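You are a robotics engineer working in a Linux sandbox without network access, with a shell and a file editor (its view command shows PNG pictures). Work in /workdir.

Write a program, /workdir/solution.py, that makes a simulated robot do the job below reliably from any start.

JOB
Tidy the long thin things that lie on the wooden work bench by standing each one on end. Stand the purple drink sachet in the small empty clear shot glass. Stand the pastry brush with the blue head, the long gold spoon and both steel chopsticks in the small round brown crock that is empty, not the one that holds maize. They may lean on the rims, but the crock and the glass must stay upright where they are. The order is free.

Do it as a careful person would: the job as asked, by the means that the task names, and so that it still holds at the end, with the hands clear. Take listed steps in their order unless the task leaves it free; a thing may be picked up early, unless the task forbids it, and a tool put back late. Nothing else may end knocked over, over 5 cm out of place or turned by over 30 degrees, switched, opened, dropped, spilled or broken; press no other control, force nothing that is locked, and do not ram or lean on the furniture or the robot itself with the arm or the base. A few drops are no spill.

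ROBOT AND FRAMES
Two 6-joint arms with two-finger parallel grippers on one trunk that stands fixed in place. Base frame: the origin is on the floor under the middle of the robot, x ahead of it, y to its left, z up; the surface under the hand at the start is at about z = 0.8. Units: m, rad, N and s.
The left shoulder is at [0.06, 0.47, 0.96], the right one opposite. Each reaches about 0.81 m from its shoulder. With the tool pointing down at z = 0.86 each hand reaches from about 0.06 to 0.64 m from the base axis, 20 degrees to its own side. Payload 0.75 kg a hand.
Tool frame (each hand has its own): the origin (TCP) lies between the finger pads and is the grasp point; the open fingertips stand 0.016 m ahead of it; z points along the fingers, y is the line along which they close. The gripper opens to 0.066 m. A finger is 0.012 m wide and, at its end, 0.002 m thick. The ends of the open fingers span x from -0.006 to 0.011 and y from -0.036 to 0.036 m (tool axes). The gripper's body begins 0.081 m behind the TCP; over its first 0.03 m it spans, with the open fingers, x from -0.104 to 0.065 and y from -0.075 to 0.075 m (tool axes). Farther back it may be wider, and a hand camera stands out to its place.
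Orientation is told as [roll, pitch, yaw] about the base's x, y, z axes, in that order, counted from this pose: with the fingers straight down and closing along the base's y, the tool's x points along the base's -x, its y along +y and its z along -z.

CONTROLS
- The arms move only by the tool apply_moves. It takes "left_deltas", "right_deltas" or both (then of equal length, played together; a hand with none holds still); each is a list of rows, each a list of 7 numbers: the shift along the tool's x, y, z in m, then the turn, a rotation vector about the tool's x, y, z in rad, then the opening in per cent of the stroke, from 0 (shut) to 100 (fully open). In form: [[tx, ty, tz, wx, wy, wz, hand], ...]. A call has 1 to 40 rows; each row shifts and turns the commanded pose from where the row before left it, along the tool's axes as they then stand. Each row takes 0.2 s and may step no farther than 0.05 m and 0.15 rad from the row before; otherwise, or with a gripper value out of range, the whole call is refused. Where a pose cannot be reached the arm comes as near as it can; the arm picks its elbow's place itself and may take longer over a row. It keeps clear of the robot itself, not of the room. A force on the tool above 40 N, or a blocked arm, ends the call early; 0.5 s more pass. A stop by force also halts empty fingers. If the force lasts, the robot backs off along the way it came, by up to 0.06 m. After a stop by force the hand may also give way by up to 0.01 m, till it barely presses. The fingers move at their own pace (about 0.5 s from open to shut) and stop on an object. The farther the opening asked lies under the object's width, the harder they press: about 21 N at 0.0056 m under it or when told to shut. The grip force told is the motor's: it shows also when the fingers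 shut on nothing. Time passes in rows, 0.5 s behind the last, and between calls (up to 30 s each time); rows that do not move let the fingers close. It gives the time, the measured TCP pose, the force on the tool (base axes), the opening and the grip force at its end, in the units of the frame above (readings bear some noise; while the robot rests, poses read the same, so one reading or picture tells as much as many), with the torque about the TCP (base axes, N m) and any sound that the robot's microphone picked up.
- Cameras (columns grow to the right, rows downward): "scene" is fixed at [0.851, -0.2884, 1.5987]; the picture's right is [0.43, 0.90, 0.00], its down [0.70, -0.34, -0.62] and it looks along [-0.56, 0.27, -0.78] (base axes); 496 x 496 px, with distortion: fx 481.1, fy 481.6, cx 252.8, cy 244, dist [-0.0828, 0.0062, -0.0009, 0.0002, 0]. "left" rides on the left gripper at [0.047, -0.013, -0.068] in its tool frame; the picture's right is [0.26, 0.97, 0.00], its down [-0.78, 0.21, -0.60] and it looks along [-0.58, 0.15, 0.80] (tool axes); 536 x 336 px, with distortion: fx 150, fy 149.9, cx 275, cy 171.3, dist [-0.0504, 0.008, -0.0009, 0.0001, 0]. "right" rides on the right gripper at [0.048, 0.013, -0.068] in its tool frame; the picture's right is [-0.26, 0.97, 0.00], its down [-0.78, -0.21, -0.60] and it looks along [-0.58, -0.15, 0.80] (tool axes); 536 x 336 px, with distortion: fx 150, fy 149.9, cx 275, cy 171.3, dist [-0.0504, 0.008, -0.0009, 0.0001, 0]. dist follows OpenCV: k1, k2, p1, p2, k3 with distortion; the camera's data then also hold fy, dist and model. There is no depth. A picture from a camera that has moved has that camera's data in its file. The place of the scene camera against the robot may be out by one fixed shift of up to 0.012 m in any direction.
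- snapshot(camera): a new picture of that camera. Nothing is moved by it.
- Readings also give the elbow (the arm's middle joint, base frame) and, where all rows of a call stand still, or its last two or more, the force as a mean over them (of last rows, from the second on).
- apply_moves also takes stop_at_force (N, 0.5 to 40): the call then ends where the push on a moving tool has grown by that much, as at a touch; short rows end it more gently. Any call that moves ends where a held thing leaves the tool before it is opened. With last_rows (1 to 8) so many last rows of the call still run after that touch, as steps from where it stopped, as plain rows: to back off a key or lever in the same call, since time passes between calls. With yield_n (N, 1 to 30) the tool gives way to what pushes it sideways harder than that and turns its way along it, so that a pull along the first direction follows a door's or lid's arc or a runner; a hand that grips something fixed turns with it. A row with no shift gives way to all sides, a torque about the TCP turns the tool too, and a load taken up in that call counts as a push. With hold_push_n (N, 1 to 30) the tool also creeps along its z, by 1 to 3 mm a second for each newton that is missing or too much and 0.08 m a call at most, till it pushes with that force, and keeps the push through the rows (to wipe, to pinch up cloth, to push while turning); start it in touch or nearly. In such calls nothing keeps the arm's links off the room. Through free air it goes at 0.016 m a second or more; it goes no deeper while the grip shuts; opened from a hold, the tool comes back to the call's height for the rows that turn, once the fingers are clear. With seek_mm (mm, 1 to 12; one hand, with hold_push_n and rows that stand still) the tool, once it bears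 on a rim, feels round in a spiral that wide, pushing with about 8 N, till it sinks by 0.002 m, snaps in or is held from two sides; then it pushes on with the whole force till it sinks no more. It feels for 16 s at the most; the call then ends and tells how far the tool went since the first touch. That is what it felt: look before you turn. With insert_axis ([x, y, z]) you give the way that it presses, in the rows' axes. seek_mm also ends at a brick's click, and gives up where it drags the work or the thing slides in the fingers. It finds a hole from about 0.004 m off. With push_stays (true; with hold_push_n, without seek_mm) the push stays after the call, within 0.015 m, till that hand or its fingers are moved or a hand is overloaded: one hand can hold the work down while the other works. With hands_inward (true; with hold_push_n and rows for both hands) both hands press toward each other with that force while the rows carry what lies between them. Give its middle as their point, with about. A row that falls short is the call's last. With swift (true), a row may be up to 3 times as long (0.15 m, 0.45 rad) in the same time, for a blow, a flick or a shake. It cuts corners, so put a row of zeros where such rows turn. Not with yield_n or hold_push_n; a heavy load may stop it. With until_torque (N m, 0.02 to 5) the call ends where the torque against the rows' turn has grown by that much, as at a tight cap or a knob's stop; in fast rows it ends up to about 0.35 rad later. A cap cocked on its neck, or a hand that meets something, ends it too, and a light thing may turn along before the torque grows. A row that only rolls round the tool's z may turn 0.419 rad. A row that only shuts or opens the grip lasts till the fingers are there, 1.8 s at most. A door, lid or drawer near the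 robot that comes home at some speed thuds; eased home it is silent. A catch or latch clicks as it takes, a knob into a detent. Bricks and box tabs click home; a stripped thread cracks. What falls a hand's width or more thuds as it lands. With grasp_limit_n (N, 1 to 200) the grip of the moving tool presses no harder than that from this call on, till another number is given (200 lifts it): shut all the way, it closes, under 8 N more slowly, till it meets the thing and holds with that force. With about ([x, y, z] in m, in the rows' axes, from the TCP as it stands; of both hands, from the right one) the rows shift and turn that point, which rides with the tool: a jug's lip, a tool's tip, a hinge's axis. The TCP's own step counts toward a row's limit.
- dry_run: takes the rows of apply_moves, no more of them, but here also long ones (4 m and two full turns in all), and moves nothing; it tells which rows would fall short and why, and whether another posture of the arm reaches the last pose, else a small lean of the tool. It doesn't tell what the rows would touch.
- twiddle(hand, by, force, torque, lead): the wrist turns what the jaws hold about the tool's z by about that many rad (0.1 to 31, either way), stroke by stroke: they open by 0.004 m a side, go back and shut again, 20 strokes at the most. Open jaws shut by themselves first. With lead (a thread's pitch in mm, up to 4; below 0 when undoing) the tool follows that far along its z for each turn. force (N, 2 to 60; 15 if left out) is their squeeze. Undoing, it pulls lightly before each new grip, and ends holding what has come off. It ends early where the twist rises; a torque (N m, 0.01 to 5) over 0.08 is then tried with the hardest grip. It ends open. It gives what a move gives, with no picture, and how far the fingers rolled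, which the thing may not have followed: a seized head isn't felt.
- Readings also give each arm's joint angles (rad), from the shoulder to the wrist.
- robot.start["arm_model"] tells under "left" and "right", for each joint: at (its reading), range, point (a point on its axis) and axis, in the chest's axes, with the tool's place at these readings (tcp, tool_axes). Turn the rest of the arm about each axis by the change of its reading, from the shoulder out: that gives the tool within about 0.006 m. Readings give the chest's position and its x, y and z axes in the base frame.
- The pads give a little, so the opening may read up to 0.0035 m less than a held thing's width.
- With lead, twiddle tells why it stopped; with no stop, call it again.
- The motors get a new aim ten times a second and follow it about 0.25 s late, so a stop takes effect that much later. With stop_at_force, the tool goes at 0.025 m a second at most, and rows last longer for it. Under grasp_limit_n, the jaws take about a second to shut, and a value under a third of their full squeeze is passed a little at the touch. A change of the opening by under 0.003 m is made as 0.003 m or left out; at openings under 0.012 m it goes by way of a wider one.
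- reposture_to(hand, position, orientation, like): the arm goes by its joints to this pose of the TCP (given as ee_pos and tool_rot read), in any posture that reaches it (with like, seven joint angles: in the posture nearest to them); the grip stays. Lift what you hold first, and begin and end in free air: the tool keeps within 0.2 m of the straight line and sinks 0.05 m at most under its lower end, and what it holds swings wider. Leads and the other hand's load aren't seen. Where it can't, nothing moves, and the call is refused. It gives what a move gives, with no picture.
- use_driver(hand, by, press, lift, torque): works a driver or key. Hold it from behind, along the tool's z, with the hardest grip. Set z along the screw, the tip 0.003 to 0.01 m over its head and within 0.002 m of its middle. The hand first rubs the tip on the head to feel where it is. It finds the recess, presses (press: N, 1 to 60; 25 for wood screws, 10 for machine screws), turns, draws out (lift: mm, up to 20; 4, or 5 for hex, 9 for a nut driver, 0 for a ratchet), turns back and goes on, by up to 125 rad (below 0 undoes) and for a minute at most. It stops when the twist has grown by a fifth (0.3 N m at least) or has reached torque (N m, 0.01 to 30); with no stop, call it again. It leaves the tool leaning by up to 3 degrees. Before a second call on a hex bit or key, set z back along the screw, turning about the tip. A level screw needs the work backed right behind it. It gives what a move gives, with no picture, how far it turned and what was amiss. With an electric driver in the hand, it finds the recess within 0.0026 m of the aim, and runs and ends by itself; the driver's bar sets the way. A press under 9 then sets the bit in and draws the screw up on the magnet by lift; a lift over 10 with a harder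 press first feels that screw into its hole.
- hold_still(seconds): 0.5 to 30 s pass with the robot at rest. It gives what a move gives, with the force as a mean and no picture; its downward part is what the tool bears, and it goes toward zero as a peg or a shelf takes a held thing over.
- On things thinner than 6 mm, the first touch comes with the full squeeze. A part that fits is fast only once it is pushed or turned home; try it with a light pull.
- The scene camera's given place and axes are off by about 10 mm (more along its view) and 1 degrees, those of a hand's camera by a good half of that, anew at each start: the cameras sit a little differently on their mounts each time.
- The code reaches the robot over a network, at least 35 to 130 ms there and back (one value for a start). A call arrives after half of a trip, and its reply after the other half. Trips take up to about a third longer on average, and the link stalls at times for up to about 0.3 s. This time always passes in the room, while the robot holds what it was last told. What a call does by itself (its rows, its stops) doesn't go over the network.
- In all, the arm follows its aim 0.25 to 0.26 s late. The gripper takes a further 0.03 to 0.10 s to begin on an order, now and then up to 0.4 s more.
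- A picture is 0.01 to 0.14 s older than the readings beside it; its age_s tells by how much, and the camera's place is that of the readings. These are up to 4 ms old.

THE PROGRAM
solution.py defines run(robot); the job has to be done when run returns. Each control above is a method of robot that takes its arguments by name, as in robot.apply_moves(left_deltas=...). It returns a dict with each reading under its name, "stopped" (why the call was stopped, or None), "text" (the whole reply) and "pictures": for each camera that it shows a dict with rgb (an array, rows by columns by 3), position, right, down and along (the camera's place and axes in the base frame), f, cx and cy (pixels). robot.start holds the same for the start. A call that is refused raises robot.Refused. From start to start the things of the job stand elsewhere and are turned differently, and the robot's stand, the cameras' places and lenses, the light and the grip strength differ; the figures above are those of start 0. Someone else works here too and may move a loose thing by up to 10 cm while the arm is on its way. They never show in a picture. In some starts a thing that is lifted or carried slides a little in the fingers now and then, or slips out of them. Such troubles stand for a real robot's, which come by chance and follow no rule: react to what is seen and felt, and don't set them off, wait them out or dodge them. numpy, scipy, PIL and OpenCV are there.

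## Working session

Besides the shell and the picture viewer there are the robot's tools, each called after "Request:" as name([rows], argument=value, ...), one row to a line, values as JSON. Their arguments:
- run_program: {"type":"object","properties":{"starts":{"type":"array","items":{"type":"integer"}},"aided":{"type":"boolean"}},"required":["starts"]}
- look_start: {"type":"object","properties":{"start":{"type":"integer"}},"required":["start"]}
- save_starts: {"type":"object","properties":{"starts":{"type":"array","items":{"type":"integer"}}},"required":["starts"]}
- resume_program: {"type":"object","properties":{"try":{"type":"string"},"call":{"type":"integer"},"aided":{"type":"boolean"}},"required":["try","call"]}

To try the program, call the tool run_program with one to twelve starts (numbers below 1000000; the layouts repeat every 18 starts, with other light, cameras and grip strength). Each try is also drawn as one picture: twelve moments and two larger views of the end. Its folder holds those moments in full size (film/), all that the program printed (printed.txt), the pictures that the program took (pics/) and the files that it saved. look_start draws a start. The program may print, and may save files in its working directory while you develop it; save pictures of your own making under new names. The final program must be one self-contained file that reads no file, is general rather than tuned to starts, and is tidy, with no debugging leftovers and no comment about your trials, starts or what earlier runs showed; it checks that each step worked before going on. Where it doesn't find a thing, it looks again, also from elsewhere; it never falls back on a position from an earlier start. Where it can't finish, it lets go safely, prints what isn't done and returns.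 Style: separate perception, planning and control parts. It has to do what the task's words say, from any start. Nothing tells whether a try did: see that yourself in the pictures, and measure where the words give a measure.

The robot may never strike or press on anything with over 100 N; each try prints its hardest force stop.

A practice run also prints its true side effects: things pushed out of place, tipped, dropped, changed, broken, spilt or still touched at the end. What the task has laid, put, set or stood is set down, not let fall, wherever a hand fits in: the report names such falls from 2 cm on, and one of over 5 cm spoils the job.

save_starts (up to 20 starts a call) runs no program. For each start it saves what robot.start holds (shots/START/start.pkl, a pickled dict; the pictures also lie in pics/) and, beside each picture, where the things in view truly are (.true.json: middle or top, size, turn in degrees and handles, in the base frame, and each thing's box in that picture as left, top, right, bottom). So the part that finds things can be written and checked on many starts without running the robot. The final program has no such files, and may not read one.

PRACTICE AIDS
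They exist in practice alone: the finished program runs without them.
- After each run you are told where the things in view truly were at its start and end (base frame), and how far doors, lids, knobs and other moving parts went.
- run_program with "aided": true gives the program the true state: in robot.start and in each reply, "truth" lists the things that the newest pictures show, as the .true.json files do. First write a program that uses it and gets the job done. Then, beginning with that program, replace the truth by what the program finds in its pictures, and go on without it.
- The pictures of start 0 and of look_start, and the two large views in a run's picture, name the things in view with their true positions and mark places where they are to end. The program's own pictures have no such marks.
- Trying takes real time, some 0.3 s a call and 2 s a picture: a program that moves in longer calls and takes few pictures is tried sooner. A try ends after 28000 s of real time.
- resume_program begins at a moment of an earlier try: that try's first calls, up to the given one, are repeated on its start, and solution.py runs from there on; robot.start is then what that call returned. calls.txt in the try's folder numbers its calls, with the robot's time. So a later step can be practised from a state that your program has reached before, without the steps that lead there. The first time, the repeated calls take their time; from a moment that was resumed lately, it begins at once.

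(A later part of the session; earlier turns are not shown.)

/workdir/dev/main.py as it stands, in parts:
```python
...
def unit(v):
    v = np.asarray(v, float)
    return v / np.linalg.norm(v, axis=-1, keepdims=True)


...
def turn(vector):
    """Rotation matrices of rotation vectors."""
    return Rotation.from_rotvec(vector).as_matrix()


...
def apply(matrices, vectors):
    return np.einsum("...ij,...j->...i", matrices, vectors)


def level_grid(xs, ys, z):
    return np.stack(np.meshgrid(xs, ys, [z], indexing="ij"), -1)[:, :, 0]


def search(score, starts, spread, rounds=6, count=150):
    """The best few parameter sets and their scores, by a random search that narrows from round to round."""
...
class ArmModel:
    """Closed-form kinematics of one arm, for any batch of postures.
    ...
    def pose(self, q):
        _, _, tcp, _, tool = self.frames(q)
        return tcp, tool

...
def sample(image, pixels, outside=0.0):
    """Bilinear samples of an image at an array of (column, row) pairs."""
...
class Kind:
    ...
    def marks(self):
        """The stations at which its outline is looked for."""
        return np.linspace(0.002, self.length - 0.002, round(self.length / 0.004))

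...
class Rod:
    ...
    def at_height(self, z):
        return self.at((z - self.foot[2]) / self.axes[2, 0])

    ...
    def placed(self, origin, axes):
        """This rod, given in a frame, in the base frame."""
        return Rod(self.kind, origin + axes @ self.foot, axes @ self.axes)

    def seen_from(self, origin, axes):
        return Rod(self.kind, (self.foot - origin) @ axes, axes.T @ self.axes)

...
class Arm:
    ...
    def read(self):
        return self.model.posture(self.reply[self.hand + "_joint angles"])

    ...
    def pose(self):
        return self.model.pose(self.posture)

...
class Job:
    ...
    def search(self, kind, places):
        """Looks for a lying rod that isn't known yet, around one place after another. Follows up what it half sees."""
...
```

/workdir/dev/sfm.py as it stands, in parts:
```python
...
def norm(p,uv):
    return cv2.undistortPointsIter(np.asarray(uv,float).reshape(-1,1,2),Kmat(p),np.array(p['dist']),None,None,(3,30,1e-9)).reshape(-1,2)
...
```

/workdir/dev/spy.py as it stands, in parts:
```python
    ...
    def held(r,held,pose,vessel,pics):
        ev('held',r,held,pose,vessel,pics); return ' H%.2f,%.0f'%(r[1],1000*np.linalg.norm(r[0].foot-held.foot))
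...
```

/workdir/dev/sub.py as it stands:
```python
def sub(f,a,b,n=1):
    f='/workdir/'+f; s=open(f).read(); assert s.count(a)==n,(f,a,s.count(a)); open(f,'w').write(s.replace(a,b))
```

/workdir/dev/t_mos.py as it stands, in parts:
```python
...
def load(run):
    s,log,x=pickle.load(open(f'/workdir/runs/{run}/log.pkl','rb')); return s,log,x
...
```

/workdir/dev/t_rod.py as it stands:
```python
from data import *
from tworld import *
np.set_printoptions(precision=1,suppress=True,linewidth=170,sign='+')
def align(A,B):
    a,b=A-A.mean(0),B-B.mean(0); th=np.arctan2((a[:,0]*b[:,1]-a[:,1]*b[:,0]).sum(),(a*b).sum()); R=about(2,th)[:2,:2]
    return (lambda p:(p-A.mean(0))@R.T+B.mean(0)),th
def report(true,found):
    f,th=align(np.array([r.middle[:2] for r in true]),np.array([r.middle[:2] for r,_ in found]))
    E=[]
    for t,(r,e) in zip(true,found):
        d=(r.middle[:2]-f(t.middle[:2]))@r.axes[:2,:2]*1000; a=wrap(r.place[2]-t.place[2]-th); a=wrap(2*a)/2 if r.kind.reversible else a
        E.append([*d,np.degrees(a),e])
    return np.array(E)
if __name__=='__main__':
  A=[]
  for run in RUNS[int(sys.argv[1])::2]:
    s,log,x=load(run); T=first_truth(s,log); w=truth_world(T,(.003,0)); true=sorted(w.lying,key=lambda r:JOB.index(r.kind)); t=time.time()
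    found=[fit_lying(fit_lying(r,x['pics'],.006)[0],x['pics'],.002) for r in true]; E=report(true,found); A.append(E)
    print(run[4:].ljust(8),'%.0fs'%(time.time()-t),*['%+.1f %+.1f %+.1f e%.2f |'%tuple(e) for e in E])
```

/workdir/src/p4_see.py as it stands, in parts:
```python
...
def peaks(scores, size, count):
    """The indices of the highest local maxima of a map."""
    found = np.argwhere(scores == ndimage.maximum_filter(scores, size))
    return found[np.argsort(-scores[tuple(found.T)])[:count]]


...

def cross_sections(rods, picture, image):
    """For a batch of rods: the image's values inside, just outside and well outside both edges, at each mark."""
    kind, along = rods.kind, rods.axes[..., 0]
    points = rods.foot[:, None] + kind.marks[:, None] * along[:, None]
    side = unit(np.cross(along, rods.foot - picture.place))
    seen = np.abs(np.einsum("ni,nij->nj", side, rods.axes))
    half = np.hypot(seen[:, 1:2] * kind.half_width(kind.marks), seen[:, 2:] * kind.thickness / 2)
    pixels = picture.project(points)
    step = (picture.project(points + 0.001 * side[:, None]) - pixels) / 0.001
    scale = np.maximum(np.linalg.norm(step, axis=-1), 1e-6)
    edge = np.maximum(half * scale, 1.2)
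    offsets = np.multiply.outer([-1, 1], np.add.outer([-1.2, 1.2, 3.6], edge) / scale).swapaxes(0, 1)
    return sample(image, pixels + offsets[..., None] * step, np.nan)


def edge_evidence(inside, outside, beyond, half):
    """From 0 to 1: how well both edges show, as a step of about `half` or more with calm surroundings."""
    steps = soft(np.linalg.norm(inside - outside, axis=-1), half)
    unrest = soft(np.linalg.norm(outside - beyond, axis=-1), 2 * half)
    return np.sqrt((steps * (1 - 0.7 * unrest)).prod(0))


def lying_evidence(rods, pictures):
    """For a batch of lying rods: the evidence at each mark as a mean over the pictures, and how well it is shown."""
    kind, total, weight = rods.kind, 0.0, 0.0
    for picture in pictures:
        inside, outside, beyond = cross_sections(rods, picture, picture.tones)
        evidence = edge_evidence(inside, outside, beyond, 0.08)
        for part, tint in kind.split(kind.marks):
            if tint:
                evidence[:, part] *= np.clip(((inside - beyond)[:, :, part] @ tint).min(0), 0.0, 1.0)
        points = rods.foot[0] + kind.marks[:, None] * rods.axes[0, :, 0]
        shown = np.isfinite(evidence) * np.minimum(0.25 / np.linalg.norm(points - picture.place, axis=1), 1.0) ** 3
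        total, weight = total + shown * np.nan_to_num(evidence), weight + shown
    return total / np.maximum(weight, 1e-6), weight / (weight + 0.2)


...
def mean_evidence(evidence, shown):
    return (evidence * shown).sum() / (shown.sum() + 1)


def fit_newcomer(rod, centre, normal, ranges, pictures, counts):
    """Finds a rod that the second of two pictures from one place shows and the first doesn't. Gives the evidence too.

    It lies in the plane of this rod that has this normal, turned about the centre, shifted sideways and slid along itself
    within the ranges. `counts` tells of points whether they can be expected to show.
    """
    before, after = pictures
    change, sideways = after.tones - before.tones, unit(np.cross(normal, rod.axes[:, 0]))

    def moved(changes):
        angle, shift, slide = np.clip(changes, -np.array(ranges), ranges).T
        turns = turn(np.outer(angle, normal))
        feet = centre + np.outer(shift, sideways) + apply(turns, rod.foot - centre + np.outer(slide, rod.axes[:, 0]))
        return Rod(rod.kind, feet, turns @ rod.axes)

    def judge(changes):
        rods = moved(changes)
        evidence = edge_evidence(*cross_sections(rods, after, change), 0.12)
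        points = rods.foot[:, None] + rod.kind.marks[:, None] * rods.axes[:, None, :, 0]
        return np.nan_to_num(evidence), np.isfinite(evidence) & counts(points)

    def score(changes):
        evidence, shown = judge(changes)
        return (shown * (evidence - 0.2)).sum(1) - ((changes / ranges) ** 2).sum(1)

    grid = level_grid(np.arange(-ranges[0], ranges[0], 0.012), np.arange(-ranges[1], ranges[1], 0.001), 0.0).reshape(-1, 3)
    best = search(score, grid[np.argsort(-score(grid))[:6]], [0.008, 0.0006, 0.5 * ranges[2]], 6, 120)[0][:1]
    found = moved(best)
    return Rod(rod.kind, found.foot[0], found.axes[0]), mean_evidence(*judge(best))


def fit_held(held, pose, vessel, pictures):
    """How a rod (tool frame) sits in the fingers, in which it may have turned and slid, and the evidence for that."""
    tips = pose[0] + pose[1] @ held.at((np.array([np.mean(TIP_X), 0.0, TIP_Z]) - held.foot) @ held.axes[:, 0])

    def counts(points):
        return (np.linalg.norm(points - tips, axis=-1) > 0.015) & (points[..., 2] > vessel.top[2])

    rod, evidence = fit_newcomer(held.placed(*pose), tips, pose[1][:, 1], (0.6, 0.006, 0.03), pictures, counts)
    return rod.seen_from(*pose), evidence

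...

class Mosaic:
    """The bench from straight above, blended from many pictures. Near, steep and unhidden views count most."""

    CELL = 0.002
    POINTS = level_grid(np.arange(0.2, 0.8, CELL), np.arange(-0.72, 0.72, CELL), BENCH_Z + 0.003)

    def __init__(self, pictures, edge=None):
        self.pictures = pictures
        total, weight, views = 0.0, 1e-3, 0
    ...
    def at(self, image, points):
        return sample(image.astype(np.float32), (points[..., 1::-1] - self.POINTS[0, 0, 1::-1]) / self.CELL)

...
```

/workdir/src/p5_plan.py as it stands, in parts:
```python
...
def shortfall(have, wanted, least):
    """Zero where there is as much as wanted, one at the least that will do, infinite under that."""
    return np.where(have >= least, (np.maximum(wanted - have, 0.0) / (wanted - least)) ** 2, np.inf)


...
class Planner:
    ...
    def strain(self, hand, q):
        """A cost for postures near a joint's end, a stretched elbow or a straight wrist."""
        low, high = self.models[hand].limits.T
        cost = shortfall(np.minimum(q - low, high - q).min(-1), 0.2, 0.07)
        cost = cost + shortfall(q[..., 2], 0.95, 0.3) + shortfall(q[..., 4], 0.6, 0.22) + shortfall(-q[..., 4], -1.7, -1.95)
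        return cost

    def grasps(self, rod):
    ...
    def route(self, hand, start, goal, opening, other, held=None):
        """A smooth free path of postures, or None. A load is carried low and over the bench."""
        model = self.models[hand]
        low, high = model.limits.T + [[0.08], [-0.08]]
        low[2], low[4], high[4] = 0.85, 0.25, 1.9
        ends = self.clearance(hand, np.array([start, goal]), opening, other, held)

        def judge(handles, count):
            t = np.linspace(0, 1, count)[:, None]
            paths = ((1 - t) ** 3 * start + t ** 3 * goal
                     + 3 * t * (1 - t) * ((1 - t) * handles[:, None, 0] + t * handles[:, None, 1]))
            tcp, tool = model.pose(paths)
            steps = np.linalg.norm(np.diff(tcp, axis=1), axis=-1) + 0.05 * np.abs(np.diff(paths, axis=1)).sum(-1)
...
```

```bash
cd /workdir; cat src/p7_job.py; cat dev/spy.py; cat dev/sub.py; cat dev/t_log.py; cat dev/t_held.py
```

```text
class Handling:
    """One try at standing one rod in its vessel. One hand works, and the other one's camera watches."""

    SEEN = 0.3

    def __init__(self, rig, grasp, stand):
        self.rig, self.planner, self.kind = rig, rig.planner, stand.kind
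        self.grasp, self.stand = grasp, stand
        self.arm = rig.arms[self.grasp.hand]
        self.watcher = rig.other(self.arm)
        self.vessel = rig.world.vessels[self.kind.home]
        self.drop = self.planner.drop(self.kind.home) * UP
        self.background = None

    def approach(self, taken):
        """Takes the hand over the rod, and the watcher to a place that is not one of those taken."""
        arm, stand = self.arm, self.stand
        self.rig.rest(self.watcher)
        tcp, tool = tool_for(self.grasp.held, self.grasp.rod.foot, self.grasp.rod.axes)
        arm.opening = STROKE
        self.rig.travel(arm, arm.model.solve(tcp + self.planner.HOVER * UP, tool))
        postures = np.vstack([arm.posture, self.planner.stops(arm.hand, self.grasp.held, stand.foot, stand.axes)])
        middles, radii = self.planner.balls(arm.hand, postures, 0.04)
        line = stand.at(np.linspace(0.0, self.kind.length, 10)) + self.drop
        busy = np.vstack([*middles, line]), np.r_[np.tile(radii, len(postures)), np.zeros(len(line))]
        self.rig.post(self.watcher, np.vstack([self.vessel.top, line[:6:2]]), stand.axes[:, 1], 0.19, busy, taken)

    def aim(self):
        """Makes sure that the rod still lies under the hand, and corrects the grasp by what the hand's camera shows."""
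        rod, evidence, shown = fit_lying(self.grasp.rod, [self.arm.look()], 0.0)
        if mean_evidence(evidence, shown) < self.SEEN:
            raise Setback("it no longer lies where it was seen")
        self.grasp = replace(self.grasp, rod=rod)

    def touch_down(self, held):
        """Lowers the hand over the rod's place on the bench till it no longer follows its command."""
        arm = self.arm
        tcp, tool = tool_for(held, self.grasp.rod.foot, self.grasp.rod.axes)
        last = tcp + 0.012 * UP
        arm.settle(last, tool, 0.06, 0.002)
        for height in (0.001, -0.002, -0.004, -0.006):
            arm.glide(tcp + height * UP, tool, 0.03, start=last, free=False)
            last = tcp + height * UP
            if height < 0 and arm.pose[0][2] - last[2] > 0.0018:
                break
        arm.ease()

    def rise(self):
        tcp, tool = self.arm.pose
        self.arm.glide(tcp + self.planner.HOVER * UP, tool, 0.05)

    def gripping(self):
        """Whether the fingers stand about as far apart as the rod is wide."""
        width = 2 * self.kind.half_width(self.grasp.station)
        return max(0.002, width - 0.007) < self.arm.gap < width + 0.004

    def pick(self):
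        arm = self.arm
        arm.opening = self.grasp.opening
        try:
            self.touch_down(self.grasp.held)
            arm.grip(0.0, grasp_limit_n=self.kind.squeeze)
            if arm.gap > 2 * self.kind.half_width(self.grasp.station) + 0.002:
                arm.grip(0.0)
            if not self.gripping():
                raise Setback(f"the fingers closed to {arm.gap:.4f} m, which is not its width")
        except Setback:
            arm.grip(self.grasp.opening)
            self.rise()
            raise
        arm.held = self.grasp.held
        self.background = self.watcher.look()

    def watch(self):
        """How the watcher sees the rod sit in the fingers, or None if it doesn't see it, and the watcher's picture."""
        picture = self.watcher.look()
        held, evidence = fit_held(self.arm.held, self.arm.pose, self.vessel, (self.background, picture))
        return held if evidence >= self.SEEN else None, picture

    def carry(self):
        """Brings the rod over its vessel, and corrects for how it has moved in the fingers, till it hangs right."""
        arm = self.arm
        for _ in range(5):
            tcp, tool = tool_for(arm.held, self.stand.foot, self.stand.axes)
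            goal = arm.model.solve(tcp + self.drop, tool)
            if np.abs(goal - arm.posture).max() > 0.25:
                self.rig.travel(arm, goal)
            arm.settle(tcp + self.drop, tool, 0.05, 0.002, arm.held.foot)
            if not self.gripping():
                raise Setback("it slipped out of the fingers")
            held, picture = self.watch()
            if held is None:
                raise Setback("the other hand's camera doesn't see it over its vessel")
            if np.linalg.norm(held.foot - arm.held.foot) < 0.003:
                if has_moved(self.vessel, picture):
                    raise Setback(f"the {self.vessel.kind.name} is no longer in its place")
                return
            arm.held = held
            placement = self.planner.placement(arm.hand, held, arm.posture, self.planner.options(self.kind, self.stand),
                                               self.rig.balls(self.watcher))
            if placement is None:
                raise Setback("it can't be stood as it now sits in the fingers")
            self.stand = placement.rod
        raise Setback("it keeps moving in the fingers")

    def lower(self):
        """Lowers the rod to the vessel's floor. If it doesn't go in, it is raised again."""
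        arm = self.arm
        tcp, tool = tool_for(arm.held, self.stand.foot, self.stand.axes)
        try:
            arm.settle(tcp + 0.6 * self.drop, tool, 0.05, 0.002, arm.held.foot)
            arm.settle(tcp, tool, 0.05, 0.003, arm.held.foot)
            held, _ = self.watch()
            if held and self.vessel.room(held.placed(*arm.pose).at_height(self.vessel.top[2] - 1e-6)) < -0.004:
                arm.held = held
                raise Setback("it missed the vessel's mouth")
        except Setback:
            if self.gripping():
                arm.glide(tcp + self.drop, tool, 0.05)
            raise

    def let_go(self):
        """Opens the fingers and draws them back, if there is room behind."""
        arm = self.arm
        arm.held = None
        arm.grip(2 * self.kind.half_width(self.grasp.station) + self.planner.RELEASE_GAP)
        tcp, tool = arm.pose
        goal = tcp - self.planner.RETREAT * tool[:, 2]
        postures = arm.model.solve(np.array([tcp, goal]), tool)
        if np.isfinite(postures).all():
            here, there = self.planner.clearance(arm.hand, postures, arm.opening, self.rig.balls(self.watcher))
            if there > min(here - 0.005, 0.0):
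                arm.glide(goal, tool, 0.05)

    def put_back(self):
        """Lays the rod down where it was taken from."""
        arm = self.arm
        self.rig.rest(self.watcher)
        tcp, tool = tool_for(self.grasp.held, self.grasp.rod.foot, self.grasp.rod.axes)
        self.rig.travel(arm, arm.model.solve(tcp + self.planner.HOVER * UP, tool))
        self.touch_down(self.grasp.held)
        arm.held = None
        arm.grip(self.grasp.opening)
        self.rise()

    def standing(self):
        """The rod as the watcher sees it stand in the vessel, or None."""
        rod, evidence = fit_standing(self.stand, self.vessel, (self.background, self.watcher.look()))
        inside = self.vessel.room(rod.at_height(self.vessel.top[2] - 1e-6)) > -0.012
        return rod if evidence >= self.SEEN and inside else None


class Job:
    """Finds the things and has them stood in their vessels one by one. After a setback it looks again and retries."""

    FOUND, HINT = 0.3, 0.15

    def __init__(self, robot):
        self.rig = Rig(robot)
        self.world = self.rig.world
        self.todo, self.unconfirmed = list(JOB), []
        self.leads, self.posts = {}, {kind: [] for kind in JOB}
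        self.mosaic, self.ever_found = None, []

    def take_stock(self):
        """Looks over the whole bench, calibrates, and finds the vessels, the rods and the clutter."""
        world, pictures = self.world, self.rig.survey()
        self.rig.calibrate(pictures)
        self.mosaic = Mosaic(pictures)
        world.edge = self.mosaic.edge
        self.map_clutter()
        for kind in (CROCK, GLASS):
            self.find_vessel(kind, pictures, (world.edge[1] + 0.02, -0.6), (0.68, 0.6))
        for kind in JOB:
            rod, evidence = self.mosaic.find_lying(kind, world.things)
            if evidence >= self.FOUND:
                world.lying.append(rod)
            elif rod:
                self.leads[kind] = rod.middle
        self.map_clutter()

    def map_clutter(self):
        self.ever_found += [thing for thing in self.world.things if thing not in self.ever_found]
        self.world.clutter = self.mosaic.clutter(self.ever_found)

    def around(self, place, taken=()):
        """Pictures of the bench around a place."""
        x = np.clip(place[0], np.polyval(self.world.edge, place[1]) + 0.08, 0.56)
        middle = np.array([x, np.clip(place[1], -0.52, 0.52), BENCH_Z])
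        return self.rig.inspect(middle + 0.11 * heading(np.arange(6) * np.pi / 3), 3, taken)

    def find_vessel(self, kind, pictures, low, high):
        """Finds an empty vessel between these corners. Till one candidate clearly leads, it looks at the best ones again."""
        for again in (0, 1, 0, None):
            found = [(vessel, score) for vessel, score in vessel_candidates(kind, pictures, low, high)
                     if kind.clear or not holds_maize(vessel, pictures)]
            scores = [score for _, score in found] + [0.0, 0.0]
            if scores[0] > (0.14 if again is None else max(0.19, 1.5 * scores[1])):
                self.world.vessels[kind] = found[0][0]
                return
            if again is not None and again < len(found):
                pictures = pictures + self.around(found[again][0].top, pictures)
        self.world.vessels.pop(kind, None)

    def recheck_vessel(self, kind):
        """Finds a vessel anew, in case that it was moved with all that stands in it."""
        old = self.world.vessels[kind]
        self.find_vessel(kind, self.around(old.top), old.centre - 0.13, old.centre + 0.13)
        shift = self.world.vessels.get(kind, old).top - old.top
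        for rod in self.world.standing:
            rod.foot = rod.foot + shift * (rod.kind.home == kind)

    def search(self, kind, places):
        """Looks for a lying rod that isn't known yet, around one place after another. Follows up what it half sees."""
        places, pictures, hints = list(places), [], 2
        while places:
            pictures += self.around(places.pop(0), pictures)
            rod, evidence = Mosaic(pictures, self.world.edge).find_lying(kind, self.world.things)
            if evidence >= self.FOUND:
                self.world.lying.append(rod)
                self.map_clutter()
                return True
            if evidence >= self.HINT and hints:
                places.insert(0, rod.middle)
                hints -= 1
        return False

    def lying(self, kind):
        """The lying rods of this kind. If none is known, the whole bench is searched, first where one was last seen."""
        if not any(rod.kind == kind for rod in self.world.lying):
            lead = self.leads.get(kind, self.world.vessels[kind.home].top)
            strip = [np.array([np.polyval(self.world.edge, y) + 0.13, y, BENCH_Z]) for y in np.linspace(-0.48, 0.48, 6)]
            self.search(kind, [lead] + sorted(strip, key=lambda place: np.linalg.norm(place - lead)))
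        return [rod for rod in self.world.lying if rod.kind == kind]

    def take_up(self, rods):
        """Grips the best placed of these rods. From then on it no longer counts as lying where it was found."""
        plan = self.rig.planner.pick_and_place(rods)
        rod = min(rods, key=lambda rod: np.linalg.norm(rod.middle - plan[0].rod.middle)) if plan else rods[0]
        self.world.lying.remove(rod)
        self.leads[rod.kind] = rod.middle
        if plan is None:
            raise Setback("no way was found to take it and stand it")
        handling = Handling(self.rig, plan[0], plan[1].rod)
        handling.approach(self.posts[rod.kind])
        handling.aim()
        handling.pick()
        return handling

    def stand_up(self, handling):
        """Stands the gripped rod in its vessel. If that fails, the rod is laid back, or sought where it slipped."""
        kind, arm = handling.kind, handling.arm
        try:
            handling.rise()
            handling.carry()
            handling.lower()
        except Setback:
            arm.grip(0.0)
            if handling.gripping():
                self.posts[kind].append(handling.background.place)
                handling.put_back()
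                self.recheck_vessel(kind.home)
                raise
            self.leads[kind] = arm.held.placed(*arm.pose).middle
            handling.let_go()
            standing = handling.standing()
            if standing is None:
                raise
        else:
            handling.let_go()
            standing = handling.standing()
        self.world.standing.append(standing or handling.stand)
        if standing is None:
            if self.search(kind, [handling.vessel.top]):
                self.world.standing.pop()
                self.recheck_vessel(kind.home)
                raise Setback("it fell out of its vessel")
            self.unconfirmed.append(kind)

    def check_bench(self):
        """Looks around the vessels for rods that have fallen out, and puts these on the list again."""
        for vessel in list(self.world.vessels.values()):
            mosaic = Mosaic(self.around(vessel.top), self.world.edge)
            for kind in dict.fromkeys(kind for kind in JOB if kind.home == vessel.kind and kind not in self.todo):
                rod, evidence = mosaic.find_lying(kind, self.world.things)
                if evidence >= self.HINT and self.search(kind, [rod.middle]):
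                    self.todo.append(kind)

    def work(self):
        """Goes through the list in up to three rounds, each with a few tries for a thing and a look at the result."""
        for _ in range(3):
            setbacks = Counter()
            while due := [kind for kind in self.todo if kind.home in self.world.vessels and setbacks[kind] < 4]:
                kind = due[0]
                try:
                    rods = self.lying(kind)
                    if not rods:
                        setbacks[kind] += 4
                        raise Setback("it was not found on the bench")
                    self.stand_up(self.take_up(rods))
                    self.todo.remove(kind)
                except Setback as setback:
                    print(f"Setback with the {kind.name}: {setback}.")
                    setbacks[kind] += 1
                    if any(arm.held for arm in self.rig.arms.values()):
                        raise
            self.check_bench()
            if not self.todo:
                break

    def finish(self):
        """Takes the hands clear and tells what isn't done."""
        for arm in self.rig.arms.values():
            try:
                self.rig.rest(arm)
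            except Setback as setback:
                print(f"The {arm.hand} arm is not at rest: {setback}.")
        for kind in self.todo:
            print(f"Not done: a {kind.name} doesn't stand in the {kind.home.name}.")
        for kind in self.unconfirmed:
            print(f"Not confirmed: a {kind.name} was let go in the {kind.home.name}, but wasn't seen there afterwards.")
        if not self.todo and not self.unconfirmed:
            print("Done: each thing was seen to stand in its vessel.")


def run(robot):
    job = Job(robot)
    try:
        job.take_stock()
        job.work()
    except Setback as setback:
        print(f"Can't go on: {setback}.")
    job.finish()
"""Dev wrapper: runs main.run with logging of calls and of the perception's results."""
import main,pickle,time,traceback
from main import *
from rec import Rec
def run(robot):
    rb=Rec(robot); EV=[]; X=dict(ev=EV); t0=time.process_time()
    def spy(owner,name,show):
        f=getattr(owner,name)
        def g(*a,**k):
            r=f(*a,**k)
            txt=show(r,*a,**k)
            if txt: print(txt,end='',flush=True)
            return r
        setattr(owner,name,g)
    def ev(name,*a): EV.append((name,len(rb.log),rb.truth)+a)
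    def held(r,held,pose,vessel,pics):
        ev('held',r,held,pose,vessel,pics); return ' H%.2f,%.0f'%(r[1],1000*np.linalg.norm(r[0].foot-held.foot))
    def standing(r,rod,vessel,pics):
        ev('standing',r,rod,vessel,pics); return ' S%.2f,%.0fdeg'%(r[1],np.degrees(np.arccos(r[0].axes[2,0])))
    def found(r,m,kind,known):
        ev('found',r,m.pictures,kind,list(known)); return ' %s%.2f'%(kind.name.split()[-1][:2],r[1])
    def lying(r,rod,pics,leeway):
        if leeway==0: ev('aim',r,rod,pics); return ' A%.2f'%mean_evidence(*r[1:])
    def cands(r,kind,pics,lo,hi):
        if len(pics)>1: ev('vessel',r,pics); return ' %s%.2f/%.2f'%(kind.name[-5:-3],r[0][1],r[1][1] if len(r)>1 else 0)
    def init(r,h,rig,g,st):
        ev('plan',g,st); X['cal']=rig.calibration; X['clutter']=rig.world.clutter.heights
        return '\n[%d] %s %s%+d t%.0f s%.0f l%.0f'%(len(rb.log),g.rod.kind.name.split()[-1][:5],g.hand[0],-np.sign(g.held.axes[0,0]),np.degrees(np.arcsin(-g.held.axes[2,0])),1000*g.station,np.degrees(np.arccos(st.axes[2,0])))
    spy(main,'fit_held',held); spy(main,'fit_standing',standing); spy(Mosaic,'find_lying',found); spy(main,'fit_lying',lying); spy(main,'vessel_candidates',cands); spy(Handling,'__init__',init)
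    spy(Handling,'pick',lambda r,h:' g%.1f'%(1000*h.arm.gap)); spy(Rig,'calibrate',lambda r,rig,p:(X.update(pics=p),'cal %d'%r)[1])
    try: main.run(rb)
    except Exception: traceback.print_exc()
    finally: print('cpu %.0f'%(time.process_time()-t0)); rb.save(X)
def sub(f,a,b,n=1):
    f='/workdir/'+f; s=open(f).read(); assert s.count(a)==n,(f,a,s.count(a)); open(f,'w').write(s.replace(a,b))
from t_mos import *
s,log,x=load(sys.argv[1]); a,b=int(sys.argv[2]),int(sys.argv[3]); h=sys.argv[4] if len(sys.argv)>4 else 'right'
for i,(n,k,r) in enumerate(log):
    if a<=i<b:
        kk={q:(len(v) if 'deltas' in q else v) for q,v in k.items() if q not in('like','orientation','position')}
        if 'refused' in r: print(i,n,kk,r); continue
        print(i,n[:5],kk,'t%.1f'%r.get('time',0),r.get(h+'_ee_pos'),r.get(h+'_ft_force'),r.get(h+'_opening'),r.get(h+'_grip_force'),r.get('stopped'),r.get('sound',''))
from t_rod import *
np.set_printoptions(precision=0,suppress=True,linewidth=170)
def actual(T,rod):
    c=[t for t in T or [] if t['name']==rod.kind.name and 'centre' in t]
    if not c: return None
    t=min(c,key=lambda t:np.linalg.norm(t['centre']-rod.middle))
    h=heading(np.radians(t['yaw'])); el=np.radians(t['tilt']); A=max([s*h*np.cos(el)+u*UP*np.sin(el) for s in(1,-1) for u in(1,-1)],key=lambda a:a@rod.axes[:,0])
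    N=unit(np.cross(A,rod.axes[:,1])); return Rod(rod.kind,t['centre']-A*rod.kind.length/2,np.stack([A,np.cross(N,A),N],-1))
if __name__=='__main__':
  s,log,x=load(sys.argv[1]); a,b=map(int,sys.argv[2:4]); ims=[]
  for e in x['ev']:
    if e[0]=='held' and a<=e[1]<=b:
        (new,evd),old,pose,v,pics=e[3:]; t=actual(e[2],old.placed(*pose)); piv=lambda r:np.degrees(np.arctan2(r.axes[2,0],np.abs(r.axes[0,0])))
        sight=unit(old.placed(*pose).foot-pics[1].place)@pose[1]
        print(e[1],old.kind.name[-5:],'%.2f'%evd,'old',old.foot*1000,'%.1f'%piv(old),'new',new.foot*1000,'%.1f'%piv(new),*(('true',t.seen_from(*pose).foot*1000,'%.1f'%piv(t.seen_from(*pose))) if t else ()),'sight',sight*100)
        im=pics[1].rgb.copy(); draw_rod(im,pics[1],new.placed(*pose)); draw_rod(im,pics[1],old.placed(*pose),col=(255,0,0)); ims.append(im)
  tile(ims[:6],3,'/workdir/pics/a.png')
```

```bash
cd /workdir/dev; ls ../runs | tail -12; cat rec.py; cat t_mos.py | head -40; python - <<'E'
from t_mos import *
np.set_printoptions(precision=3,suppress=True,linewidth=190)
s,log,x=load('010_start205')
for i in range(56,64):
    n,k,r=log[i]
    print(i,n,{q:(len(v) if 'deltas' in q else v) for q,v in k.items()})
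    print(r.get('text','')[:900] if isinstance(r,dict) else r)
E
```

```text
009_start109
009_start110
009_start111
009_start112
009_start113
009_start114
010_start201
010_start202
010_start203
010_start204
010_start205
010_start206
import pickle,time
class Rec:
    """Dev proxy: logs every call and reply."""
    def __init__(s,robot): s.r=robot; s.start=robot.start; s.Refused=robot.Refused; s.log=[]; s.truth=robot.start.get('truth'); s.last=robot.start
    def __getattr__(s,name):
        f=getattr(s.r,name)
        def call(**k):
            try: r=f(**k)
            except s.Refused as e: s.log.append((name,k,{'refused':str(e)})); raise
            s.log.append((name,k,dict(r)))
            if r.get('truth'): s.truth=r['truth']
            if 'left_ee_pos' in r: s.last=r
            return r
        return call
    def save(s,extra=None): pickle.dump((dict(s.start),s.log,extra),open('log.pkl','wb'))
from t_ortho import *
def load(run):
    s,log,x=pickle.load(open(f'/workdir/runs/{run}/log.pkl','rb')); return s,log,x
if __name__=='__main__':
    ims=[]
    for run in sys.argv[1:]:
        s,log,x=load(run); cal=x['cal']; pics=x['pics']
        for h in HANDS: v=cal.values[h]; print(h,np.degrees(v[:6]),v[6:9]*1000,np.degrees(v[9:]))
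        G=grid(); acc=0;W=1e-9
        for p in pics:
            u=p.project(G); d=np.linalg.norm(G-p.place,axis=-1)
            w=(sample(p.free.astype(np.float32),u)>.99)*((p.place[2]-.8)/d**2)**4
            acc=acc+sample(p.rgb,u)*w[...,None]; W=W+w
        im=(acc/W[...,None]).astype(np.uint8); draw_truth(im,int(run.split('start')[1])); ims.append(im)
    cv2.imwrite('pics/a.png',np.vstack(ims)[...,::-1])
56 snapshot {'camera': 'right'}
taken
57 apply_moves {'right_deltas': 16}
time: 150.3
left_ee_pos: [0.2977, 0.4991, 1.1011]
left_tool_rot: [-0.004, -0.002, 0.0]
left_ft_force: [12.5, 0.0, 7.0]
left_ft_torque: [0.08, 0.08, 0.03]
left_opening: 0.066
left_grip_force: 0.0
left_joint angles: [-0.124, -0.387, 0.0, 1.824, 0.003, 1.705, -0.126]
left_elbow: [0.0021, 0.4631, 1.2601]
right_ee_pos: [0.3171, -0.4675, 0.9106]
right_tool_rot: [-1.133, 0.377, 2.234]
right_ft_force: [6.0, -4.9, -3.2]
right_ft_torque: [0.26, -0.24, 0.23]
right_opening: 0.066
right_grip_force: 0.1
right_joint angles: [-0.724, -0.164, 0.0, 2.902, 1.733, 1.059, 1.592]
right_elbow: [0.0668, -0.477, 1.266]
right hand out of reach, approached as far as the arm can: row 16 (row 16: the arm would meet the robot's body; short by 0.006 m and 0.035 rad)
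right joints allow a turn about the tool's z of: [1.396, 0.0]
chest position: [-0.0001, 0.0001, 0.96]
chest axes: [[1.0, 0.0, 0.0], [0.0, 1.0, 0.0], [0.0,
58 snapshot {'camera': 'right'}
taken
59 apply_moves {'right_deltas': 28}
time: 151.9
left_ee_pos: [0.2977, 0.4991, 1.1011]
left_tool_rot: [-0.004, -0.002, 0.0]
left_ft_force: [11.0, 0.4, 6.1]
left_ft_torque: [0.09, 0.04, 0.01]
left_opening: 0.066
left_grip_force: 0.0
left_joint angles: [-0.124, -0.387, 0.0, 1.824, 0.003, 1.705, -0.126]
left_elbow: [0.0021, 0.4631, 1.2601]
right_ee_pos: [0.3173, -0.4614, 0.913]
right_tool_rot: [-1.108, 0.461, 2.295]
right_ft_force: [1.9, -7.1, -13.6]
right_ft_torque: [0.26, -0.26, 0.15]
right_opening: 0.066
right_grip_force: 0.1
right_joint angles: [-0.689, -0.19, 0.0, 2.906, 1.735, 1.044, 1.524]
right_elbow: [0.061, -0.4711, 1.266]
right hand out of reach, approached as far as the arm can: row 2 (row 2: the arm would meet the robot's body; short by 0.003 m and 0.105 rad)
right joints allow a turn about the tool's z of: [1.396, 0.0]
chest position: [-0.0001, 0.0001, 0.96]
chest axes: [[1.0, 0.0, 0.0], [0.0, 1.0, 0.0], [0.0, 0.
60 snapshot {'camera': 'right'}
taken
61 apply_moves {'right_deltas': 40}
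time: 155.2
left_ee_pos: [0.2977, 0.4991, 1.1011]
left_tool_rot: [-0.004, -0.002, 0.0]
left_ft_force: [11.0, -0.3, 7.2]
left_ft_torque: [0.04, 0.06, 0.07]
left_opening: 0.066
left_grip_force: 0.0
left_joint angles: [-0.124, -0.387, 0.0, 1.824, 0.003, 1.705, -0.126]
left_elbow: [0.0021, 0.4631, 1.2601]
right_ee_pos: [0.2766, -0.4304, 0.9087]
right_tool_rot: [-0.89, -0.728, 1.654]
right_ft_force: [13.4, -4.6, -9.5]
right_ft_torque: [-0.32, 0.17, -0.32]
right_opening: 0.066
right_grip_force: 0.1
right_joint angles: [-0.688, -0.422, 0.0, 3.011, 1.545, 1.0, 3.061]
right_elbow: [0.0069, -0.4259, 1.258]
right hand out of reach, approached as far as the arm can: row 11 (row 11: joint 6 at its end (1 is at the shoulder); short by 0.006 m and 0.14 rad)
right joints allow a turn about the tool's z of: [0.0, -0.873]
chest position: [-0.0001, 0.0001, 0.96]
chest axes: [[1.0, 0.0, 0.0], [0.0, 1.0, 0.0
62 apply_moves {'right_deltas': 38}
time: 156.8
left_ee_pos: [0.2977, 0.4991, 1.1011]
left_tool_rot: [-0.004, -0.002, 0.0]
left_ft_force: [11.4, 0.4, 6.8]
left_ft_torque: [0.07, 0.06, 0.03]
left_opening: 0.066
left_grip_force: 0.0
left_joint angles: [-0.124, -0.387, 0.0, 1.824, 0.003, 1.705, -0.126]
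left_elbow: [0.0021, 0.4631, 1.2601]
right_ee_pos: [0.2981, -0.4389, 0.9175]
right_tool_rot: [-1.328, -0.293, 1.965]
right_ft_force: [5.7, -1.5, 10.7]
right_ft_torque: [-0.22, 0.44, 0.04]
right_opening: 0.066
right_grip_force: 0.0
right_joint angles: [-0.717, -0.028, 0.0, 3.056, 1.932, 1.297, 1.981]
right_elbow: [0.0989, -0.5041, 1.2619]
right hand out of reach, approached as far as the arm can: row 5 (row 5: the arm would meet the robot's body; short by 0.002 m and 0.07 rad)
right joints allow a turn about the tool's z of: [0.0, -0.349]
chest position: [-0.0001, 0.0001, 0.96]
chest axes: [[1.0, 0.0, 0.0], [0.0, 1.0, 0.0], [0.0
63 snapshot {'camera': 'right'}
taken
```

```bash
cd /workdir/dev; python - <<'E'
from t_mos import *
import glob,os,re
np.set_printoptions(precision=2,suppress=True,linewidth=190)
for d in sorted(glob.glob('/workdir/runs/0*')):
    if not os.path.exists(d+'/log.pkl'): continue
    try: s,log,x=load(os.path.basename(d))
    except Exception as e: print(d,'x',type(e).__name__); continue
    mx=0;c=0
    for i,(n,k,r) in enumerate(log):
        t=r.get('text','')
        m=re.findall(r'.*out of reach.*',t)
        if m:
            c+=1
            h='right' if m[0].startswith('right') else 'left'
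            if c<3: print('   ',os.path.basename(d),i,m[0][50:],np.array(r[h+'_joint angles']),r[h+'_ee_pos'])
        elif 'right_joint angles' in r and c==0: mx=max(mx,r['right_joint angles'][3],r['left_joint angles'][3])
    print(os.path.basename(d),'max elbow %.2f'%mx,c)
print([k for k in log[57][2]])
print(s['arm_model']['right']['range'])
ch=np.array(s["chest position"]), np.array(s["chest axes"]); m=ArmModel(s['arm_model']['right'],*ch); print(m.zero,m.sign,m.limits,m.upper,m.fore,m.hand,m.shoulder)
E
```

```text
/workdir/runs/004_start0 x ValueError
/workdir/runs/004_start21 x ValueError
/workdir/runs/005_start0 x ValueError
/workdir/runs/005_start6 x ValueError
006_start0 max elbow 2.16 0
006_start1 max elbow 2.17 0
007_start0 max elbow 2.36 0
008_start101 max elbow 2.16 0
008_start102 max elbow 2.20 0
008_start103 max elbow 2.16 0
008_start104 max elbow 2.16 0
008_start105 max elbow 2.16 0
008_start106 max elbow 2.16 0
009_start107 max elbow 2.34 0
009_start108 max elbow 2.19 0
009_start109 max elbow 2.24 0
009_start110 max elbow 2.31 0
009_start111 max elbow 2.17 0
009_start112 max elbow 2.41 0
009_start113 max elbow 2.48 0
009_start114 max elbow 2.33 0
010_start201 max elbow 2.61 0
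010_start202 max elbow 2.84 0
010_start203 max elbow 2.61 0
010_start204 max elbow 2.37 0
    010_start205 57 arm can: row 16 (row 16: the arm would meet the robot's body; short by 0.006 m and 0.035 rad) [-0.72 -0.16  0.    2.9   1.73  1.06  1.59] [0.3171, -0.4675, 0.9106]
    010_start205 59 arm can: row 2 (row 2: the arm would meet the robot's body; short by 0.003 m and 0.105 rad) [-0.69 -0.19  0.    2.91  1.74  1.04  1.52] [0.3173, -0.4614, 0.913]
010_start205 max elbow 2.40 4
010_start206 max elbow 2.90 0
['stopped', 'text', 'taken', 'truth', 'pictures']
[[-3.05433, 3.05433], [-1.81514, 1.22173], [0.0, 0.0], [0.03491, 3.10669], [-3.05433, 3.05433], [-1.8326, 2.19911], [-3.05433, 3.05433]]
[-0.   -1.37 -0.2   0.   -0.    0.  ] [1. 1. 1. 1. 1. 1.] [[-3.05  3.05]
 [-3.19 -0.15]
 [-0.16  2.91]
 [-3.05  3.05]
 [-1.83  2.2 ]
 [-3.05  3.05]] 0.3058314568516456 0.2999392105077293 0.19974616391810882 [ 0.06 -0.47  0.96]
```

```bash
cd /workdir/dev; python - <<'E'
from sub import sub
# ---- perception: no slide; background sampled through its own camera
s=open('/workdir/src/p4_see.py').read()
a=s.index('def fit_newcomer'); b=s.index('class Mosaic')
new='''def fit_newcomer(rod, centre, normal, ranges, pictures, counts):
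    """Finds a rod that the second of two pictures from one place shows and the first doesn't. Gives the evidence too.

    It lies in the plane of this rod that has this normal, turned about the centre and shifted sideways within the ranges.
    `counts` tells of points whether they can be expected to show.
    """
    sideways = unit(np.cross(normal, rod.axes[:, 0]))

    def moved(changes):
        angle, shift = np.clip(changes, -np.array(ranges), ranges).T
        turns = turn(np.outer(angle, normal))
        return Rod(rod.kind, centre + np.outer(shift, sideways) + apply(turns, rod.foot - centre), turns @ rod.axes)

    def judge(changes):
        rods = moved(changes)
        before, after = (cross_sections(rods, picture) for picture in pictures)
        evidence = edge_evidence(*(after - before), 0.12)
        points = rods.foot[:, None] + rod.kind.marks[:, None] * rods.axes[:, None, :, 0]
        return np.nan_to_num(evidence), np.isfinite(evidence) & counts(points)

    def score(changes):
        evidence, shown = judge(changes)
        return (shown * (evidence - 0.2)).sum(1) - ((changes / ranges) ** 2).sum(1)

    grid = level_grid(np.arange(-ranges[0], ranges[0], 0.012), np.arange(-ranges[1], ranges[1], 0.001), 0.0)[..., :2]
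    scores = np.array([score(row) for row in grid])
    best = search(score, grid[tuple(peaks(scores, 3, 6).T)], [0.008, 0.0006], 5, 80)[0][:1]
    found = moved(best)
    return Rod(rod.kind, found.foot[0], found.axes[0]), mean_evidence(*judge(best))


def fit_held(held, pose, vessel, pictures):
    """How a rod (tool frame) sits in the fingers, in which it may have turned, and the evidence for that."""
    tips = pose[0] + pose[1] @ held.at((np.array([np.mean(TIP_X), 0.0, TIP_Z]) - held.foot) @ held.axes[:, 0])

    def counts(points):
        return (np.linalg.norm(points - tips, axis=-1) > 0.015) & (points[..., 2] > vessel.top[2])

    rod, evidence = fit_newcomer(held.placed(*pose), tips, pose[1][:, 1], (0.6, 0.008), pictures, counts)
    return rod.seen_from(*pose), evidence


def fit_standing(rod, vessel, pictures):
    """How a rod that was let go in this pose now stands out of the vessel's mouth, and the evidence for that."""
    centre = rod.at_height(vessel.top[2])
    sight = unit((centre - pictures[0].place) * [1, 1, 0])
    found, evidence = fit_newcomer(rod, centre, sight, (0.8, 1.5 * vessel.kind.inner[-1]), pictures,
                                   lambda points: points[..., 2] > vessel.top[2])
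    return replace(found, foot=found.at_height(rod.foot[2])), evidence


'''
s=s[:a]+new+s[b:]
open('/workdir/src/p4_see.py','w').write(s)
sub('src/p4_see.py','''def cross_sections(rods, picture, image):
    """For a batch of rods: the image's values inside''','''def cross_sections(rods, picture):
    """For a batch of rods: the tones inside''')
sub('src/p4_see.py','return sample(image, pixels + offsets','return sample(picture.tones, pixels + offsets')
sub('src/p4_see.py','cross_sections(rods, picture, picture.tones)','cross_sections(rods, picture)')
# ---- planning: folded elbow
sub('src/p5_plan.py','''        """A cost for postures near a joint's end, a stretched elbow or a straight wrist."""
        low, high = self.models[hand].limits.T
        cost = shortfall(np.minimum(q - low, high - q).min(-1), 0.2, 0.07)
        cost = cost + shortfall(q[..., 2], 0.95, 0.3) + shortfall(q[..., 4], 0.6, 0.22) + shortfall(-q[..., 4], -1.7, -1.95)
        return cost
''','''        """A cost for postures near a joint's end, or with the elbow or the wrist all but straight or folded."""
        low, high = self.models[hand].limits.T
        elbow = shortfall(q[..., 2], 0.95, 0.3) + shortfall(-q[..., 2], -2.25, -2.5)
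        wrist = shortfall(q[..., 4], 0.6, 0.22) + shortfall(-q[..., 4], -1.7, -1.95)
        return shortfall(np.minimum(q - low, high - q).min(-1), 0.2, 0.07) + elbow + wrist
''')
sub('src/p5_plan.py','low[2], low[4], high[4] = 0.85, 0.25, 1.9','low[2], high[2], low[4], high[4] = 0.85, 2.45, 0.25, 1.9')
E
grep -n "cross_sections" /workdir/src/*.py /workdir/dev/t_*.py; cat /workdir/runs/010_start206/printed.txt | head -40; ls /workdir/runs/010_start206
```

```text
/workdir/src/p4_see.py:104:def cross_sections(rods, picture):
/workdir/src/p4_see.py:130:        inside, outside, beyond = cross_sections(rods, picture)
/workdir/src/p4_see.py:181:        before, after = (cross_sections(rods, picture) for picture in pictures)
/workdir/dev/t_rod3.py:10:            i,o,b=cross_sections(Rod(k,r.foot[None],r.axes[None]),p,p.tones)[:,:,0]
cal 6993 cr0.52/0.14 gl0.34/0.10 sa0.57 br0.49 sp0.48 ch0.74 ch0.62
[45] sache r+1 t0 s110 l15 A0.65 g19.6 H0.61,8 H0.59,4 H0.61,4 H0.57,5 H0.59,4 gl0.35/0.12Setback with the drink sachet: it keeps moving in the fingers.
 sa0.58
[90] sache r+1 t20 s110 l15 A0.70 g19.8 H0.59,13 H0.58,0 H0.56,3 S0.63,27deg
[111] brush r+1 t-15 s155 l8 A0.64 g16.3 H0.79,12 H0.76,1 H0.81,1 S0.77,14deg
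[136] spoon l-1 t20 s140 l13 A0.56 g6.8 S0.47,11deg
[154] chops r-1 t10 s185 l8 A0.73 g4.6 H0.68,8 H0.69,1 H0.66,5 S0.67,30deg
[185] chops l-1 t10 s155 l8 A0.67Setback with the steel chopstick: the fingers closed to 0.0000 m, which is not its width.
 ch0.60
[203] chops l-1 t10 s155 l8 A0.69Setback with the steel chopstick: the fingers closed to 0.0002 m, which is not its width.
 ch0.63
[222] chops l-1 t10 s155 l8 A0.72Setback with the steel chopstick: the fingers closed to 0.0000 m, which is not its width.
 ch0.65
[239] chops l-1 t10 s155 l8 A0.73Setback with the steel chopstick: the fingers closed to 0.0000 m, which is not its width.
 br0.02 sp0.40 sp0.60 sa0.20 sa0.25 sa0.07 ch0.65
[288] chops l+1 t-15 s155 l8 A0.75 g4.6 H0.58,8 H0.62,8 H0.61,7 H0.54,15 H0.51,13 cr0.26/0.03Setback with the steel chopstick: it keeps moving in the fingers.
 ch0.71
[333] chops l+1 t-15 s155 l8 A0.74 g4.6 H0.69,3 H0.63,20 H0.66,15 H0.69,1 H0.72,2 S0.72,29deg
[359] spoon l+1 t-15 s185 l12 A0.03Setback with the long spoon: it no longer lies where it was seen.
 sp0.21 sp0.24 sp0.22 sp0.22 sp0.22 sp0.22 sp0.22 sp0.22 sp0.22Setback with the long spoon: it was not found on the bench.
 br0.06 ch0.20 ch0.17 ch0.16 ch0.15 sa0.16 sa0.11 sp0.24 sp0.19 sp0.17 sp0.18 sp0.18 sp0.18 sp0.18 sp0.18 sp0.18Setback with the long spoon: it was not found on the bench.
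 br0.05 ch0.20 ch0.17 ch0.17 ch0.15 sa0.09Not done: a long spoon doesn't stand in the crock.
cpu 350
calls.txt
film
film.png
log.pkl
pics
printed.txt
solution.py
```

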